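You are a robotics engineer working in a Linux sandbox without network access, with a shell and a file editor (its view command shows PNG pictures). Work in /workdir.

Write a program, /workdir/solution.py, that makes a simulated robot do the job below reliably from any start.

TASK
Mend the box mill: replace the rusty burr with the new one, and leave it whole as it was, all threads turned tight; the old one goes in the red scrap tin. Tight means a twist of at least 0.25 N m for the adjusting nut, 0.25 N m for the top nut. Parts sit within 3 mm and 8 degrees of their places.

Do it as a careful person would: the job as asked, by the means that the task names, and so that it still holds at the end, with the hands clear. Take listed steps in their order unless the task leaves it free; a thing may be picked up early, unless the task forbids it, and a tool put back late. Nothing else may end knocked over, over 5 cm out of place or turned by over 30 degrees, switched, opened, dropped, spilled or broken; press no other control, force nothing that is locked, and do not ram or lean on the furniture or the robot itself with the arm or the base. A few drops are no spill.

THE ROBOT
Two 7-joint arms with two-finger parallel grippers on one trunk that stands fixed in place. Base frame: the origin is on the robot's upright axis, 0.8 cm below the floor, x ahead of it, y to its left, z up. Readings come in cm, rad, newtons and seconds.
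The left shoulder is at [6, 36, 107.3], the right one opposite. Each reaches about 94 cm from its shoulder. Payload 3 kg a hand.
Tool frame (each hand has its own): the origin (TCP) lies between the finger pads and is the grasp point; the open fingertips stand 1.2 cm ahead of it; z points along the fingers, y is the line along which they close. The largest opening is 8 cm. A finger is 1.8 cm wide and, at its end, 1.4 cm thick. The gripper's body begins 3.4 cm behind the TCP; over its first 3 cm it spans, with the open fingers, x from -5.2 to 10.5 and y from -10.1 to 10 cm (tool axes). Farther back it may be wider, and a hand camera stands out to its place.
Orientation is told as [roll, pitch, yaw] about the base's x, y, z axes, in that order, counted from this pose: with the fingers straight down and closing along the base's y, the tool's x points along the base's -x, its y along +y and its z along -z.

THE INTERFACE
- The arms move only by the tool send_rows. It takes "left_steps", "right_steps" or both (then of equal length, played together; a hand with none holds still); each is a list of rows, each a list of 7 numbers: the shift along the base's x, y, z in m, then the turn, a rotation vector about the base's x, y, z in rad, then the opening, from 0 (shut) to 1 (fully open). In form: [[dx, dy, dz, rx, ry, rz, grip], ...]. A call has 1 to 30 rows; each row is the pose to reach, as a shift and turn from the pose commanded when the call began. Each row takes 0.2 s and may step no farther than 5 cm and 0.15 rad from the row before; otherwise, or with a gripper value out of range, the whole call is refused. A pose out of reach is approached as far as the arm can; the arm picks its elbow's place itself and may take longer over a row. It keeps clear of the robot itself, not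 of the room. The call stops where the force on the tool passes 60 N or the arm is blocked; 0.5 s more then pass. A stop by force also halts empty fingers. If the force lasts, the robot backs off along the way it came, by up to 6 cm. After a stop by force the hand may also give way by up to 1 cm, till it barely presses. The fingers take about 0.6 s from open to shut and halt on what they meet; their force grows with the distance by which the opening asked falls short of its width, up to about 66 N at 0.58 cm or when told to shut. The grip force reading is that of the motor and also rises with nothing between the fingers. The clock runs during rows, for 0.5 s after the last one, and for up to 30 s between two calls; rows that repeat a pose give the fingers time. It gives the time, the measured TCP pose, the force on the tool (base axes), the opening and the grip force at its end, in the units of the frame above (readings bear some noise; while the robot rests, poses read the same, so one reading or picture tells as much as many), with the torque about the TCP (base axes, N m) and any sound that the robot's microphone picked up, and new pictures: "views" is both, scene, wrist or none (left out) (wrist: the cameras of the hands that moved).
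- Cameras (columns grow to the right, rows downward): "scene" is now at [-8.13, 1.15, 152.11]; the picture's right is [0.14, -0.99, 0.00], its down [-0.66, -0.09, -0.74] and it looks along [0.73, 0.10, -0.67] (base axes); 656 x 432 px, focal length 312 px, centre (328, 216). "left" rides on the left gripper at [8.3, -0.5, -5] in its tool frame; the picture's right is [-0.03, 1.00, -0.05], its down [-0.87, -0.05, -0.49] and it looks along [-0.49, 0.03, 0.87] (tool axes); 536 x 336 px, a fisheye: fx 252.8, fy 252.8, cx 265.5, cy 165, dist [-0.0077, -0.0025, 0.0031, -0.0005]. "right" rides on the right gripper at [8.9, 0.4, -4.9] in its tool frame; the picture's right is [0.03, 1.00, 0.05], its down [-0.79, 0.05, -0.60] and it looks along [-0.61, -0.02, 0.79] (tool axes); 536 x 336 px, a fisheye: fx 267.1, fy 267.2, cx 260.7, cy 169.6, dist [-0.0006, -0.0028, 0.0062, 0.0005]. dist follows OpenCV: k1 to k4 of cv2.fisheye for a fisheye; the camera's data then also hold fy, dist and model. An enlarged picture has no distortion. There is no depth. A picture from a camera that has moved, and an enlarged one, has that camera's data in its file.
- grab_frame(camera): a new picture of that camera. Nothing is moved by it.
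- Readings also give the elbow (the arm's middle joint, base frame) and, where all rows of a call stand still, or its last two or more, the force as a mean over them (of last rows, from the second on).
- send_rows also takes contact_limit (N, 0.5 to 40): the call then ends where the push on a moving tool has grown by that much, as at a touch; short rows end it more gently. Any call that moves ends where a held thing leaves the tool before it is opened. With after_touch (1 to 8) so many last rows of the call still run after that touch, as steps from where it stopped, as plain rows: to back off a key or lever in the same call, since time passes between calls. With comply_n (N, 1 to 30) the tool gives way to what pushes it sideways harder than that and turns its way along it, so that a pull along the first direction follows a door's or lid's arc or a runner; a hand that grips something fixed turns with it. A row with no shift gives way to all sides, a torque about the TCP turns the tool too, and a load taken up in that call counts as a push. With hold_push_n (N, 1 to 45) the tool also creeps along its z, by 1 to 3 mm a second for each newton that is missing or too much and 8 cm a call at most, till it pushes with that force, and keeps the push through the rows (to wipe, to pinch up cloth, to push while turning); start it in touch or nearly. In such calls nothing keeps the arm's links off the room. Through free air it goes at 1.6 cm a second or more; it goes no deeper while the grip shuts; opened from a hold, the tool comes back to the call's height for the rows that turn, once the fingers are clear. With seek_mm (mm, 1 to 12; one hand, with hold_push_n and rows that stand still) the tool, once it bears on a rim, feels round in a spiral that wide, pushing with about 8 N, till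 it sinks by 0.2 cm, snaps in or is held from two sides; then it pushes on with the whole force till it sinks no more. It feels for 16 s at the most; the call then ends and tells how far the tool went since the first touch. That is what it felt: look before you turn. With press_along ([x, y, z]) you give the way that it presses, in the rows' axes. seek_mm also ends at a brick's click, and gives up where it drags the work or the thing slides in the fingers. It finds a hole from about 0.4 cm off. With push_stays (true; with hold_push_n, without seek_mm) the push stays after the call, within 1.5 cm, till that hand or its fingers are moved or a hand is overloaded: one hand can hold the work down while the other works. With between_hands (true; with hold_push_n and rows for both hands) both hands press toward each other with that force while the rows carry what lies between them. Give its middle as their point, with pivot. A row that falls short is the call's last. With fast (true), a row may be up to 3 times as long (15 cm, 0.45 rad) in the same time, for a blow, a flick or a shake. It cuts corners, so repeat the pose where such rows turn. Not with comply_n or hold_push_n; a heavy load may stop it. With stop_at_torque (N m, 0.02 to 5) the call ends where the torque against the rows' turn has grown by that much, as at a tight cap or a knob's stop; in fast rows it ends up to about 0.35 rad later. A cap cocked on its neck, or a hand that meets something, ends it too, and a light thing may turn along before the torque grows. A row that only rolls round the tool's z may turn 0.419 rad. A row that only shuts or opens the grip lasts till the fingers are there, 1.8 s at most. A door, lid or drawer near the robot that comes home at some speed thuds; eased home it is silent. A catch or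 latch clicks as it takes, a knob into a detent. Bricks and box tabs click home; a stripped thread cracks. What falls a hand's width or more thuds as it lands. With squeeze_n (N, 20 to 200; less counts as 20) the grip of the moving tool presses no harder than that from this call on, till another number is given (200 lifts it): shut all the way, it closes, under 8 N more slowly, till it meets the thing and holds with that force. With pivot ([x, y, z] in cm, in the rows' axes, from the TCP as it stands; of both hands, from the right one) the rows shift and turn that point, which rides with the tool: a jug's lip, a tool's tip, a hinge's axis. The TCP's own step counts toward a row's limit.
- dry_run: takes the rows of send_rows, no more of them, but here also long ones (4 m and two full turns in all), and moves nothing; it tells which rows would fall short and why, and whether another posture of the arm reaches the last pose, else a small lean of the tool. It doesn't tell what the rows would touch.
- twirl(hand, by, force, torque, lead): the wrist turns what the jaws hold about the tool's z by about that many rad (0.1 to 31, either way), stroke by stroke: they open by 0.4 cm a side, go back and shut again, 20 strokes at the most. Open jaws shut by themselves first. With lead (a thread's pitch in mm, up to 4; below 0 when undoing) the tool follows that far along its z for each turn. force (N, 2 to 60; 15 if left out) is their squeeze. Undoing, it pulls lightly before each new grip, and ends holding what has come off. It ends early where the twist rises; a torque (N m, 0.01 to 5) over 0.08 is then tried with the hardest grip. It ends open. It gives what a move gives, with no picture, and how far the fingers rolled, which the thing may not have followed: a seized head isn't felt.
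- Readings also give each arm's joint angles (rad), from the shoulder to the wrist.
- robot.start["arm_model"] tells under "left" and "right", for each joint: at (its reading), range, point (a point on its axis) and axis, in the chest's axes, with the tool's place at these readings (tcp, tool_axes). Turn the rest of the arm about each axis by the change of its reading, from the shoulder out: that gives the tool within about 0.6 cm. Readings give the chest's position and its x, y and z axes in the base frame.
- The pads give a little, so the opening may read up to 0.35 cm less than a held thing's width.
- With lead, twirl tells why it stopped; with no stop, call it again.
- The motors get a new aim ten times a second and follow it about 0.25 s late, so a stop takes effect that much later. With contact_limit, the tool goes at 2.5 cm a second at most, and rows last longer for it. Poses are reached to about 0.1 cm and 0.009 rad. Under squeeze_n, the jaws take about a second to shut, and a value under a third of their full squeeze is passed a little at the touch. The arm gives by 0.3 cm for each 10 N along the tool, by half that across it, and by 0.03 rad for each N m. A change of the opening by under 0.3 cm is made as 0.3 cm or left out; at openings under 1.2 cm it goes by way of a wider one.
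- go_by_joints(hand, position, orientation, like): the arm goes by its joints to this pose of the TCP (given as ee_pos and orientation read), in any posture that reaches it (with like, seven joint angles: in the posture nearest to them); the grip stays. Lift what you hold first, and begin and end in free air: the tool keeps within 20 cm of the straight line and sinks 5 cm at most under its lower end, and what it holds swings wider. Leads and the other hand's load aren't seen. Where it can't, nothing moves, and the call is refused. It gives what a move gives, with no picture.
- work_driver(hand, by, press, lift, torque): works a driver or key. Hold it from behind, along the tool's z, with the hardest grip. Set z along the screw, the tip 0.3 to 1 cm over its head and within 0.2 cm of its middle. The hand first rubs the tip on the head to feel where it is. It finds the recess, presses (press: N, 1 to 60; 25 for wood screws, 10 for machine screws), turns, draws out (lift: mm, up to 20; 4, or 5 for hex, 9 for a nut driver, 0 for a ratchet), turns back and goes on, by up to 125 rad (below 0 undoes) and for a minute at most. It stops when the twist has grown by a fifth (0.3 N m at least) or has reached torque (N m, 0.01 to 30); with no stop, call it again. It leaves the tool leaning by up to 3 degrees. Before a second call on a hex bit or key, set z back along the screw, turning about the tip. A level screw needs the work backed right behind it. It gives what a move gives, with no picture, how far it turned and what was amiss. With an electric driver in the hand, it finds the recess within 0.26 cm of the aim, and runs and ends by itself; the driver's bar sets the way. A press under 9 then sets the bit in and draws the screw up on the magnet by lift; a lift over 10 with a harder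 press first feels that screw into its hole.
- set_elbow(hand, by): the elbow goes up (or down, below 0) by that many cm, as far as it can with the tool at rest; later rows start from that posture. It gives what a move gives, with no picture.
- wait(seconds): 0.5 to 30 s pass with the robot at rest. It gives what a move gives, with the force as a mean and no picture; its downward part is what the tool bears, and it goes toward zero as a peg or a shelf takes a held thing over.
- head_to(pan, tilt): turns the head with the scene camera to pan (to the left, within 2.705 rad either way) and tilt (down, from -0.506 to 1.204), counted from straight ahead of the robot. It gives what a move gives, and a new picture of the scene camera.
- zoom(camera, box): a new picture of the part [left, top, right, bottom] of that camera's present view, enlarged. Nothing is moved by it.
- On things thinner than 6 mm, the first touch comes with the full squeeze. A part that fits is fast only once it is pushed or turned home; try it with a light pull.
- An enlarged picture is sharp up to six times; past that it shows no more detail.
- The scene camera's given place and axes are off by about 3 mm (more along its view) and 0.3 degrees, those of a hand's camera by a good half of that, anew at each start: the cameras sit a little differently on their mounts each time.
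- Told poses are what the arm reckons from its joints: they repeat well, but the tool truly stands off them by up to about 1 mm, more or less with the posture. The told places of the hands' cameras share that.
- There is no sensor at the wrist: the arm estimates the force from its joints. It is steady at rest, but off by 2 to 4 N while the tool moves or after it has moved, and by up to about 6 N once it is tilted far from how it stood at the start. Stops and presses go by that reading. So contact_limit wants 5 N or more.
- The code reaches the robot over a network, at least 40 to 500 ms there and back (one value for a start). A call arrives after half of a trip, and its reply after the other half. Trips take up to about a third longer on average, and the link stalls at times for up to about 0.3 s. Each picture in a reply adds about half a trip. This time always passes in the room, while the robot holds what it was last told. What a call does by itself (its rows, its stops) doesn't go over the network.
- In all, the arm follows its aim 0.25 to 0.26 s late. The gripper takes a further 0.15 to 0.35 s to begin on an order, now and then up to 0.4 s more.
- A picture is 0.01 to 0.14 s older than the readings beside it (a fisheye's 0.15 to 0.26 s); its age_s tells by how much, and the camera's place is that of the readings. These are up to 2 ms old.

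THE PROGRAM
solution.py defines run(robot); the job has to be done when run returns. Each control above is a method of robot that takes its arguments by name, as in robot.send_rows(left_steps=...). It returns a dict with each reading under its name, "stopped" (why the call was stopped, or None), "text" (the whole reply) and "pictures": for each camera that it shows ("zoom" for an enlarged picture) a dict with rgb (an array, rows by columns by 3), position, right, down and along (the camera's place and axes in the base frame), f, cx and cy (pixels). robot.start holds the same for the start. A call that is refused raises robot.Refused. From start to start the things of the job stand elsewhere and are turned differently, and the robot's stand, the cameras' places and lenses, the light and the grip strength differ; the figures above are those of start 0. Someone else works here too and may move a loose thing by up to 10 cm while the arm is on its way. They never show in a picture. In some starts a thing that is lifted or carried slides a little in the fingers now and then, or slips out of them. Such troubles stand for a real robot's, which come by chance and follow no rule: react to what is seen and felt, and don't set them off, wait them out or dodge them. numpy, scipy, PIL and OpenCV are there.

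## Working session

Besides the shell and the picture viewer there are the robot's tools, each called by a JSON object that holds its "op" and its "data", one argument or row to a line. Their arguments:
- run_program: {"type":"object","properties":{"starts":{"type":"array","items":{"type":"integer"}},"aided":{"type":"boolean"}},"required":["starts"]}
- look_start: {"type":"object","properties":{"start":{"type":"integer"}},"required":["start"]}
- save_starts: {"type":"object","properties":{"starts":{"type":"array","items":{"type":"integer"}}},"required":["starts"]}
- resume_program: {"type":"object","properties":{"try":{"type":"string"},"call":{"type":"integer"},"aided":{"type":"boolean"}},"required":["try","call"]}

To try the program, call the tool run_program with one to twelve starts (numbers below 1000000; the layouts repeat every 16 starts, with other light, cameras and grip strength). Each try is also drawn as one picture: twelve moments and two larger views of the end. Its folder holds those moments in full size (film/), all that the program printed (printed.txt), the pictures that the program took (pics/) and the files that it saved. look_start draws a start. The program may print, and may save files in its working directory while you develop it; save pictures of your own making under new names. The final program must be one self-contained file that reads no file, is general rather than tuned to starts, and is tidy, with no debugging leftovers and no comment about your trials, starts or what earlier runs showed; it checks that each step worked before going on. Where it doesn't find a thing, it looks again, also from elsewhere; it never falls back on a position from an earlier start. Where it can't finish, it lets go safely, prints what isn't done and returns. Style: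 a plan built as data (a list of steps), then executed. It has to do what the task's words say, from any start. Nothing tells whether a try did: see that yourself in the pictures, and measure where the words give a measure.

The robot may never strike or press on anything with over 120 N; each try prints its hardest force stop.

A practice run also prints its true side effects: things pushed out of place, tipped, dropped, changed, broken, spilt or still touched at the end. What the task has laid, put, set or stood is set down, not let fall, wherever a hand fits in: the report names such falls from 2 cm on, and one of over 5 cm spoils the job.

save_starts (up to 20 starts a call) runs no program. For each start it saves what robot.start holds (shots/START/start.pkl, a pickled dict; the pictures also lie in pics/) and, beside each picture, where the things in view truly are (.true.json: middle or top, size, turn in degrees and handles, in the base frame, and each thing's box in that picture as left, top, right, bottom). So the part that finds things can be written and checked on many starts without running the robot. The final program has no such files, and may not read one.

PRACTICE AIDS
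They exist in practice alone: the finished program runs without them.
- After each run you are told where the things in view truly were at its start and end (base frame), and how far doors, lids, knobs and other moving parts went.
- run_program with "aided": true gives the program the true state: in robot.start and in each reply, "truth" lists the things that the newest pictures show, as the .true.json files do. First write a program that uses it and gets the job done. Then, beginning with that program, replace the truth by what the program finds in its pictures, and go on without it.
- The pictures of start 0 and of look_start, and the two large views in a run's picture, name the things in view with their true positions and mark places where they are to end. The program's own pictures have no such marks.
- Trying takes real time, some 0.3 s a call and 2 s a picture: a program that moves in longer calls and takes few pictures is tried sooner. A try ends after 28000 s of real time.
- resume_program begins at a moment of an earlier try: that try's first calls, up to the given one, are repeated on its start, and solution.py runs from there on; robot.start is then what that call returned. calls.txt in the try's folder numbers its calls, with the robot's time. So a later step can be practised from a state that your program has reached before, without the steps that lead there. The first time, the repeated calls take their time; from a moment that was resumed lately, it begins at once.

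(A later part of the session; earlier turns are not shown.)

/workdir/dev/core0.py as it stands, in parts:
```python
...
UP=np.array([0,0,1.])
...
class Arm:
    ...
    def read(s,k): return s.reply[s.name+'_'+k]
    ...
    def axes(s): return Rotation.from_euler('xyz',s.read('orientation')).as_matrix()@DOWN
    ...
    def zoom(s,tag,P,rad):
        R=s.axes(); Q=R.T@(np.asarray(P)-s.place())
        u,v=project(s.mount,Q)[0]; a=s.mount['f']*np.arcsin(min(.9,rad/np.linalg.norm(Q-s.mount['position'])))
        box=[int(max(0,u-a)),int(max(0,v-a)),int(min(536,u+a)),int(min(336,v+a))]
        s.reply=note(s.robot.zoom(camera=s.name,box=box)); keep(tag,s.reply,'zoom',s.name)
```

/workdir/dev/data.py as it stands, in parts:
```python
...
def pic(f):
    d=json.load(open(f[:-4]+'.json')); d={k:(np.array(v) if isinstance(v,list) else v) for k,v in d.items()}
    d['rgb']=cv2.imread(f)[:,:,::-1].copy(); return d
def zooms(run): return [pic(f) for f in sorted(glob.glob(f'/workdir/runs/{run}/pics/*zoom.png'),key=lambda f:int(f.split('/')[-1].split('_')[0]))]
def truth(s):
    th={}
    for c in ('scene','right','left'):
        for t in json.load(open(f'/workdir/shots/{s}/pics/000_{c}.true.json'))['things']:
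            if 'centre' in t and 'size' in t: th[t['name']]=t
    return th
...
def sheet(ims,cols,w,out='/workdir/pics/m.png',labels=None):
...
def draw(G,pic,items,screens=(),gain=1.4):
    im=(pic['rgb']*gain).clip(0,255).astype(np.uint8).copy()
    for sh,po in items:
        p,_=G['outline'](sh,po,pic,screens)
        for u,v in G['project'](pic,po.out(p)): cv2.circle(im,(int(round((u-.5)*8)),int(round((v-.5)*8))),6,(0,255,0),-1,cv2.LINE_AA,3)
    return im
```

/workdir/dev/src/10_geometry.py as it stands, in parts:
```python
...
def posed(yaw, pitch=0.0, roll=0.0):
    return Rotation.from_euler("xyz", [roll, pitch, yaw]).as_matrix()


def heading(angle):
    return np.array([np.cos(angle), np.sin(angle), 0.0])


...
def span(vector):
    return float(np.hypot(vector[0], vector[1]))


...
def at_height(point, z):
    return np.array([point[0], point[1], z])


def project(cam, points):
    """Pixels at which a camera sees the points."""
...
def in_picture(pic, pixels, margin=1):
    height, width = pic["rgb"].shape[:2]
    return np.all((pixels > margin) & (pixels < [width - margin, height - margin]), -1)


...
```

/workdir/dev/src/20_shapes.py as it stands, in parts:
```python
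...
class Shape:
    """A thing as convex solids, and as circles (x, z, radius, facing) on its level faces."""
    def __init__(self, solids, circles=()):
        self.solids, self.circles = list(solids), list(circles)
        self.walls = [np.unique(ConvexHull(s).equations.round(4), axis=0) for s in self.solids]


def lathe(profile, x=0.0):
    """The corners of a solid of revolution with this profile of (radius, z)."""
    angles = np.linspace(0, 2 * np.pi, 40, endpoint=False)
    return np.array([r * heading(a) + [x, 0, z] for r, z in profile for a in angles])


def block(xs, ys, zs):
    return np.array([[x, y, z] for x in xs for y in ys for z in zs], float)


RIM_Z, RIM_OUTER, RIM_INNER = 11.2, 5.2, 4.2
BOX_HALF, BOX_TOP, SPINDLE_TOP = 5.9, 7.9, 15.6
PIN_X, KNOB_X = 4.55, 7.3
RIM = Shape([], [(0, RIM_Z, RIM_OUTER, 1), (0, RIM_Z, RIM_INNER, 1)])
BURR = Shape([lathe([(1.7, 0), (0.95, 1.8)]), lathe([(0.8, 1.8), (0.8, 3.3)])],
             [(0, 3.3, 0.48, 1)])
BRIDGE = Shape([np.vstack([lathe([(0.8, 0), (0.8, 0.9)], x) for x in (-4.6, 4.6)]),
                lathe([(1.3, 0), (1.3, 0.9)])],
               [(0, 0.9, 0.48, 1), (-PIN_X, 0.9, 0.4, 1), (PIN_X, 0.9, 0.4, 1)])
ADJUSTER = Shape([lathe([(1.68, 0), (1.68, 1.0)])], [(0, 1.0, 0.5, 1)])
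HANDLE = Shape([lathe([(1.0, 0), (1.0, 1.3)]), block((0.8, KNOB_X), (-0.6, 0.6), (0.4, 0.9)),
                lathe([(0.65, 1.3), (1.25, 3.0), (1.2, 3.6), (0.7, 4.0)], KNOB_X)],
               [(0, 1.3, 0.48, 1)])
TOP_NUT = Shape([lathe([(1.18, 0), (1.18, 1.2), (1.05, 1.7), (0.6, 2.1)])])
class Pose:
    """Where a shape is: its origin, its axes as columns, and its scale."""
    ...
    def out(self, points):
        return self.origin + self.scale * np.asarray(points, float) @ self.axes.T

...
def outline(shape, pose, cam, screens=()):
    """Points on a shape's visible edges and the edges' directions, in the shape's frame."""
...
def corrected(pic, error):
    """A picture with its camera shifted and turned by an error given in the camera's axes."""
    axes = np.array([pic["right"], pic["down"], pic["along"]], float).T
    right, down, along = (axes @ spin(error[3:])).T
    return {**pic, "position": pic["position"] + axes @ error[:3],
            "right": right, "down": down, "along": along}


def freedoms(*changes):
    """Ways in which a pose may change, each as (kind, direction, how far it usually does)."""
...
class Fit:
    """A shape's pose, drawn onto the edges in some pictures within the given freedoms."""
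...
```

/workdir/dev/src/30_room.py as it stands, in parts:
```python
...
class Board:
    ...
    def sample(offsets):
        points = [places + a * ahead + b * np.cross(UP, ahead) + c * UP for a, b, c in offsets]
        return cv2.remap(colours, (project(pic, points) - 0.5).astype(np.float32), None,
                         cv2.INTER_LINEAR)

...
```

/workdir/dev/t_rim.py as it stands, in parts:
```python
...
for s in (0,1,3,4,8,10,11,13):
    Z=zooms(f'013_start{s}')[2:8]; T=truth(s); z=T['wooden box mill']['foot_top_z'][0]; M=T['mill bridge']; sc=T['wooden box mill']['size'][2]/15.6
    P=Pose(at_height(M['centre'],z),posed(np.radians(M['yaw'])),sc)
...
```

```bash
cd /workdir; sed -i 's/11.2, 5.2, 4.2/11.2, 5.21, 4.09/' dev/src/20_shapes.py
cat > dev/t_dims.py <<'EOF'
import sys,os,time; sys.path.insert(0,'/workdir/dev')
from data import *
for f in sorted(glob.glob('/workdir/dev/src/[1-3]*.py')): exec(open(f).read())
np.set_printoptions(precision=3,suppress=True,linewidth=200)
E=np.eye(3)
FREE=freedoms(*[('shift',e,1) for e in E[:2]],('grow',[1],.1),*[('camera shift',e,.2) for e in E],*[('camera turn',e,.004) for e in E])
P=Pose([63,16.9,77.98],posed(np.radians(-73)),1.073)
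f=Fit(RIM,P,zooms('013_start0')[2:8]+zooms('003_start0')[:1],FREE); P=f.pose; err=f.camera_error; print(P.origin,P.scale,err); S=P.scale
def L(n): return corrected(pic('/workdir/runs/%s_start0/pics/%s_zoom.png'%tuple(n.split('/'))),err)
def on(z,pitch=0,yaw=0): return Pose(P.out([0,0,z]),P.axes@posed(yaw,pitch),S)
XY=freedoms(*[('shift',e,1) for e in E[:2]],('turn',E[2],.1))
def g(n,sh,po,free=XY):
    f=Fit(sh,po,[L(n)],free); print(n,f.pose.origin-po.origin,round(f.pose.scale/S,3),round(f.support,2)); return (sh,f.pose)
if __name__=='__main__':
  ims=[draw(globals(),L('003/011'),[(BRIDGE,on(11.2)),(ADJUSTER,on(12.1)),(TOP_NUT,on(14.62))]),
     draw(globals(),L('003/012'),[(HANDLE,on(13.22,.122))]),
     draw(globals(),L('006/073'),[g('006/073',TOP_NUT,Pose([58,36,77.98],E,S))]),
     draw(globals(),L('009/208'),[g('009/208',ADJUSTER,Pose([59,28.5,77.98],E,S))]),
     draw(globals(),L('009/223'),[g('009/223',BRIDGE,Pose([58.2,42.2,77.98],posed(.297),S))]),
     draw(globals(),L('007/'+sorted(glob.glob('runs/007_start0/pics/*zoom.png'))[-1][-12:-9]),[g('007/'+sorted(glob.glob('runs/007_start0/pics/*zoom.png'))[-1][-12:-9],HANDLE,Pose(np.array([68,36.4,77.98])-4*heading(-1.17),posed(-1.17),S))])]
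  sheet(ims,3,500)
EOF
python3 dev/t_dims.py
```

```text
[62.923 16.911 77.98 ] 1.0755936924331044 [-0.112  0.248 -0.343 -0.002  0.002  0.002]
006/073 [ 0.053 -0.026  0.   ] 1.0 0.86
009/208 [-0.034 -0.062  0.   ] 1.0 0.84
009/223 [-0.008 -0.032  0.   ] 1.0 0.66
007/105 [-0.081  0.     0.   ] 1.0 0.6
```

View /workdir/pics/m.png

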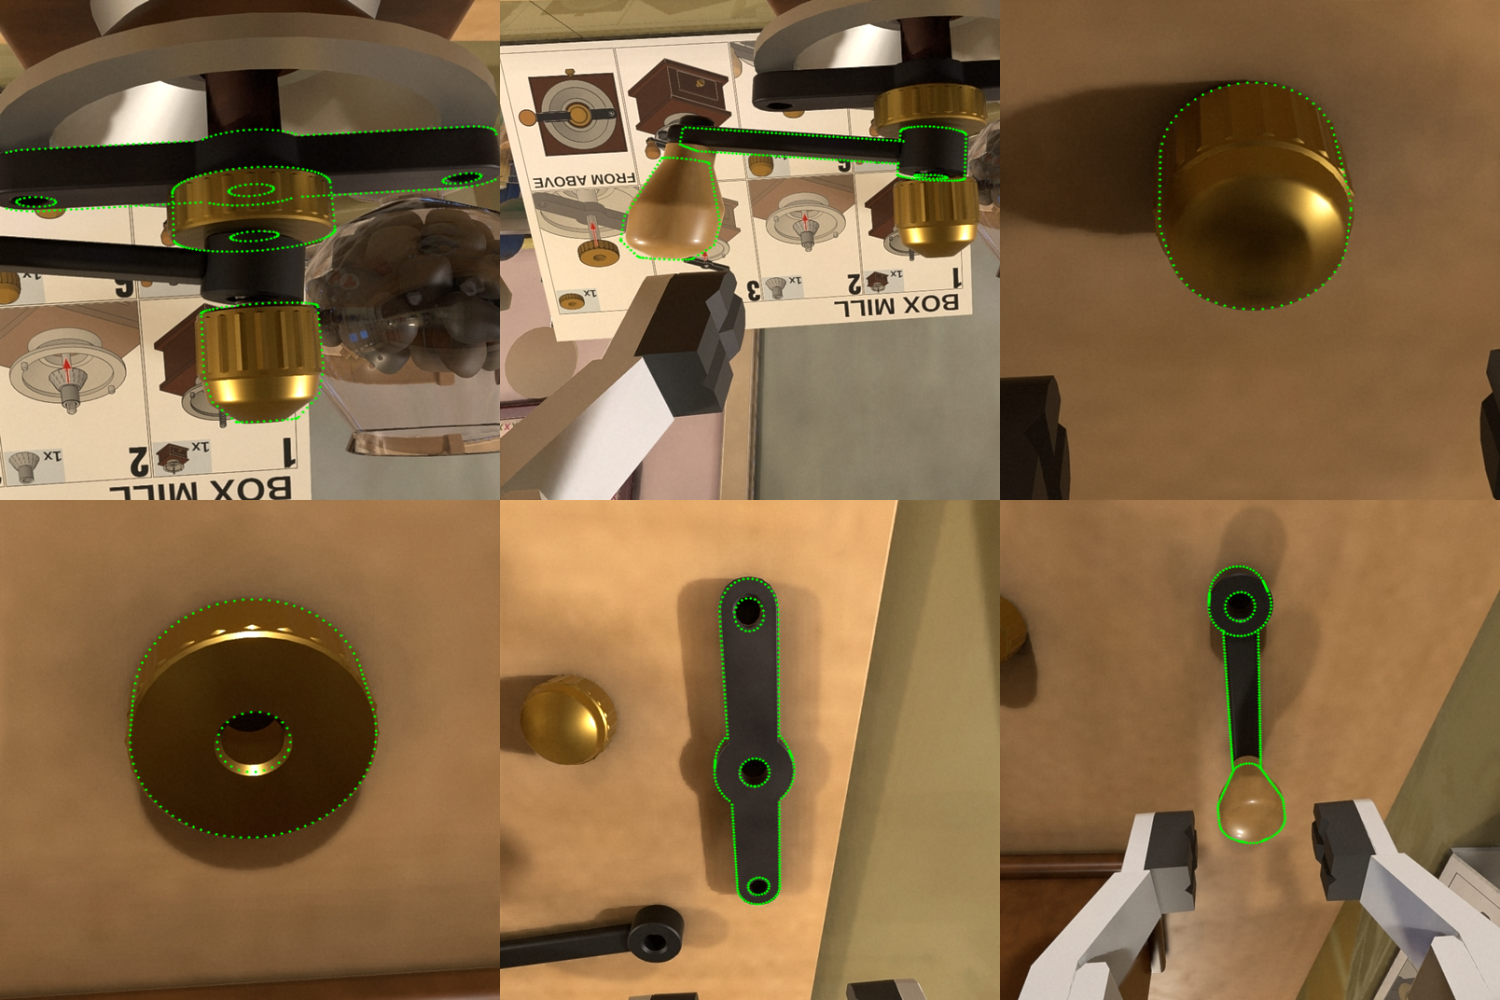

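```bash
cd /workdir; python3 - <<'EOF'
s=open('dev/src/20_shapes.py').read()
s=s.replace('''BURR = Shape(''','''BODY = Shape([block((-BOX_HALF, BOX_HALF), (-BOX_HALF, BOX_HALF), (BOX_TOP - 0.7, BOX_TOP)),
              lathe([(3.0, 9.4), (RIM_OUTER, RIM_Z - 0.4), (RIM_OUTER, RIM_Z)]),
              *(lathe([(0.27, RIM_Z), (0.27, RIM_Z + 0.5), (0.18, RIM_Z + 0.6)], x)
                for x in (-PIN_X, PIN_X)),
              lathe([(0.39, RIM_Z), (0.39, SPINDLE_TOP - 0.1), (0.29, SPINDLE_TOP)])],
             RIM.circles)
BURR = Shape(''')
s+='''def sample(field, pixels):
    """A picture's values at the pixels."""
    cells = np.clip(pixels.astype(int), 0, np.array(field.shape[1::-1]) - 1)
    return field[cells[..., 1], cells[..., 0]]


def edge_field(pic, blur):
    """The edges' directions as cosine and sine of the doubled angle, fading where they are weak."""
    tones = cv2.GaussianBlur(np.log(pic["rgb"].astype(np.float32) + 20), (0, 0), blur)
    dv, du = np.gradient(tones, axis=(0, 1))
    uu, vv, uv = (du * du).sum(-1), (dv * dv).sum(-1), (du * dv).sum(-1)
    return np.dstack([uu - vv, 2 * uv]) / (uu + vv + (0.04 / blur) ** 2)[..., None]


def likeness(shape, pose, shifts, pic, edges, colour=None, screens=()):
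    """How well a picture shows the shape at each shift from a pose, by edges and by colour."""
    points, tangents = outline(shape, pose, pic, screens)
    if len(points) < 20:
        return np.zeros(len(shifts))
    some = np.linspace(0, len(points) - 1, 70).astype(int)
    spots = pose.out(points[some])
    along = project(pic, pose.out(points[some] + 0.01 * tangents[some])) - project(pic, spots)
    doubled = 2 * np.arctan2(along[:, 0], -along[:, 1])
    pixels = project(pic, spots + shifts[:, None])
    agreement = np.sum(sample(edges, pixels) * np.c_[np.cos(doubled), np.sin(doubled)], -1)
    score = np.mean(agreement * in_picture(pic, pixels), 1)
    if colour is not None:
        score *= sample(colour, project(pic, pose.out(shape.core) + shifts[:, None])).mean(1)
    return score


def level_grid(reach, step):
    x, y = np.meshgrid(*[np.arange(-round(reach / step), round(reach / step) + 1) * step] * 2)
    return np.c_[x.ravel(), y.ravel(), np.zeros(x.size)]


def pixels_per_cm(pic, point):
    return pic["f"] / np.linalg.norm(point - pic["position"])


def find_rim(pic, middle, scales, reach, screens=()):
    """The hopper's rim on the level of a guess at its middle: score, middle and scale."""
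    edges = edge_field(pic, 0.1 * pixels_per_cm(pic, middle))
    shifts = level_grid(reach, 0.2)
    found = []
    for scale in scales:
        pose = Pose(middle - scale * RIM_Z * UP, np.eye(3), scale)
        score = likeness(RIM, pose, shifts, pic, edges, screens=screens)
        found.append((score.max(), middle + shifts[np.argmax(score)], scale))
    return max(found, key=lambda item: item[0])


def best_yaw(shape, pose, pics, yaws, screens=()):
    """The yaw at which a shape on the mill's axis best matches the pictures."""
    fields = [edge_field(pic, 0.12 * pixels_per_cm(pic, pose.origin)) for pic in pics]
    scores = [sum(likeness(shape, Pose(pose.origin, posed(yaw - pose.yaw) @ pose.axes, pose.scale),
                           np.zeros((1, 3)), pic, edges, screens=screens)[0]
                  for pic, edges in zip(pics, fields)) for yaw in yaws]
    return yaws[int(np.argmax(scores))]


'''
s=s.replace('''for s in self.solids]
''','''for s in self.solids]
        self.core = np.array([0.4 * s.mean(0) + 0.6 * corner for s in self.solids[:2]
                              for corner in s[::max(1, len(s) // 12)]])
''',1)
open('dev/src/20_shapes.py','w').write(s)
EOF
cat > dev/t2.py <<'EOF'
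__name__='x'; exec(open('/workdir/dev/t_dims.py').read())
Z=zooms('013_start0')
b=Fit(BURR,Pose([59.4,5.3,77.98],E,S),[corrected(Z[8],err)],XY); print(b.pose.origin,b.support)
ims=[draw(globals(),L('009/226'),[(BODY,P),(BURR,on(7.78))]),draw(globals(),corrected(Z[2],err),[(BODY,P)]),draw(globals(),corrected(Z[8],err),[(BURR,b.pose)])]
p=zooms('002_start0')[1]; b=Fit(BURR,Pose([59.4,5.3,77.98],E,S),[p],XY,(.6,.4,.2,.1)); im=draw(globals(),p,[(BURR,b.pose)]); ims.append(cv2.resize(im[290:400,410:520],(500,500),interpolation=cv2.INTER_CUBIC))
sheet(ims,4,380)
rng=np.random.default_rng(0)
for s in (0,1,3,4,8,10,11,13):
    Z=zooms(f'013_start{s}')[2:8]; T=truth(s); M=T['mill bridge']; c=at_height(M['centre'],M['foot_top_z'][0]); t=time.time(); sc=M['size'][0]/10.8
    R=[find_rim(z,c+[*rng.uniform(-2.5,2.5,2),0],np.arange(.8,1.22,.02),5) for z in Z]
    y=best_yaw(HANDLE,Pose(c+UP*1.95*sc,posed(0,.05),sc),Z,np.radians(np.arange(-180,180,4)))
    print(s,[(round(float(r[0]),2),round(span(r[1]-c),1)) for r in R],round(np.degrees(y)-M['yaw']),round(time.time()-t,1))
EOF
python3 dev/t2.py
```

```text
[62.923 16.911 77.98 ] 1.0755936924331044 [-0.112  0.248 -0.343 -0.002  0.002  0.002]
[59.287  5.349 77.98 ] 0.7268057465553284
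0 [(0.78, 0.3), (0.66, 0.4), (0.7, 0.4), (0.69, 0.4), (0.59, 0.3), (0.71, 0.2)] 1 3.9
1 [(0.73, 0.3), (0.71, 0.3), (0.65, 0.4), (0.72, 0.2), (0.59, 0.1), (0.71, 0.3)] -2 3.9
3 [(0.7, 0.0), (0.58, 0.1), (0.54, 0.3), (0.68, 0.1), (0.7, 0.1), (0.65, 0.2)] 1 4.0
4 [(0.73, 0.2), (0.64, 0.2), (0.68, 0.2), (0.77, 0.2), (0.56, 0.2), (0.72, 0.2)] 0 3.9
8 [(0.79, 0.2), (0.72, 0.3), (0.6, 0.4), (0.76, 0.3), (0.59, 0.3), (0.68, 0.2)] 0 3.8
10 [(0.74, 0.3), (0.69, 0.3), (0.64, 0.2), (0.74, 0.2), (0.57, 0.3), (0.7, 0.2)] 1 4.1
11 [(0.75, 0.2), (0.68, 0.2), (0.59, 0.1), (0.78, 0.2), (0.62, 0.2), (0.7, 0.2)] 0 3.9
13 [(0.72, 0.0), (0.72, 0.1), (0.64, 0.2), (0.8, 0.2), (0.63, 0.0), (0.69, 0.2)] -1 3.8
```

View /workdir/pics/m.png

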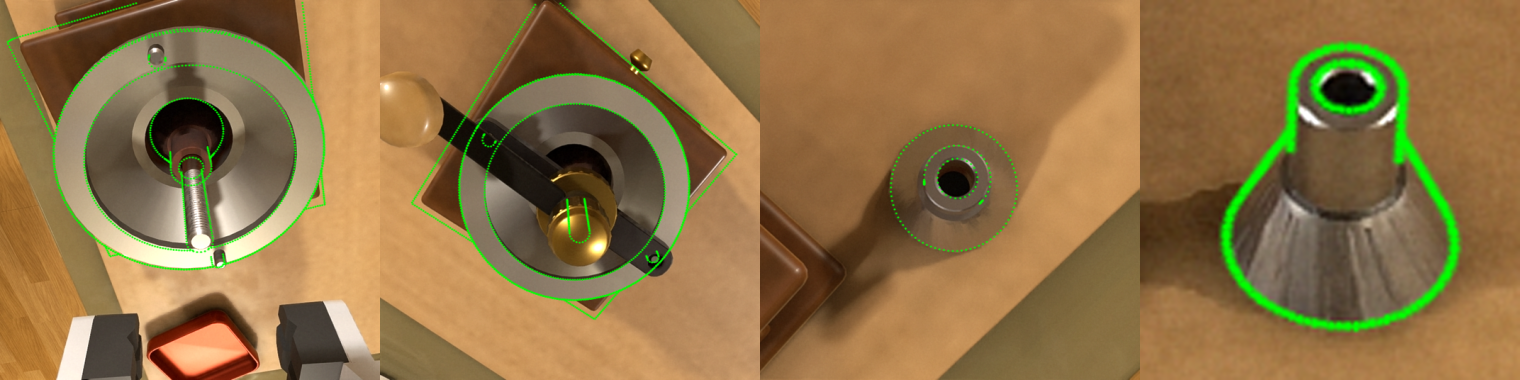

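```bash
cd /workdir && ls -la . dev dev/src && ls runs | tail -30
```

```text
.:
total 44
drwxr-xr-x  7 agent agent 4096 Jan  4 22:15 .
drwxr-xr-x 22 root  root  4096 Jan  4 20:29 ..
drwxr-xr-x  3 agent agent 4096 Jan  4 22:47 dev
drwxr-xr-x  2 agent agent 4096 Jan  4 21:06 pics
drwxr-xr-x 21 agent agent 4096 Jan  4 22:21 runs
drwxr-xr-x 38 agent agent 4096 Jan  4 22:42 shots
-rw-r--r--  1 agent agent 5088 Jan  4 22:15 solution.py
drwxr-xr-x  3 agent agent 4096 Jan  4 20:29 start0
-rw-r--r--  1 agent agent  814 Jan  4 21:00 t1.py

dev:
total 52
drwxr-xr-x 3 agent agent 4096 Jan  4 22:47 .
drwxr-xr-x 7 agent agent 4096 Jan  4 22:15 ..
-rw-r--r-- 1 agent agent 3580 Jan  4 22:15 core0.py
-rw-r--r-- 1 agent agent 1607 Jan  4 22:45 data.py
-rw-r--r-- 1 agent agent 1064 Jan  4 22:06 e1.py
-rw-r--r-- 1 agent agent 1508 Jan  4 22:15 e2.py
-rw-r--r-- 1 agent agent 3610 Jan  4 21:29 lib0.py
-rw-r--r-- 1 agent agent  548 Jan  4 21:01 mont.py
drwxr-xr-x 2 agent agent 4096 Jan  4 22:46 src
-rw-r--r-- 1 agent agent 1076 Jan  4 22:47 t2.py
-rw-r--r-- 1 agent agent  650 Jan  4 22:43 t_board.py
-rw-r--r-- 1 agent agent 1649 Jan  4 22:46 t_dims.py
-rw-r--r-- 1 agent agent  856 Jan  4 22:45 t_rim.py

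dev/src:
total 32
drwxr-xr-x 2 agent agent  4096 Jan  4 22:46 .
drwxr-xr-x 3 agent agent  4096 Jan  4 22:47 ..
-rw-r--r-- 1 agent agent  3227 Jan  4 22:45 10_geometry.py
-rw-r--r-- 1 agent agent 12206 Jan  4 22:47 20_shapes.py
-rw-r--r-- 1 agent agent  4505 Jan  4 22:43 30_room.py
002_start0
003_start0
004_start0
005_start0
006_start0
007_start0
008_start0
009_start0
010_start0
011_start0
012_start0
013_start0
013_start1
013_start10
013_start11
013_start13
013_start3
013_start4
013_start8
```

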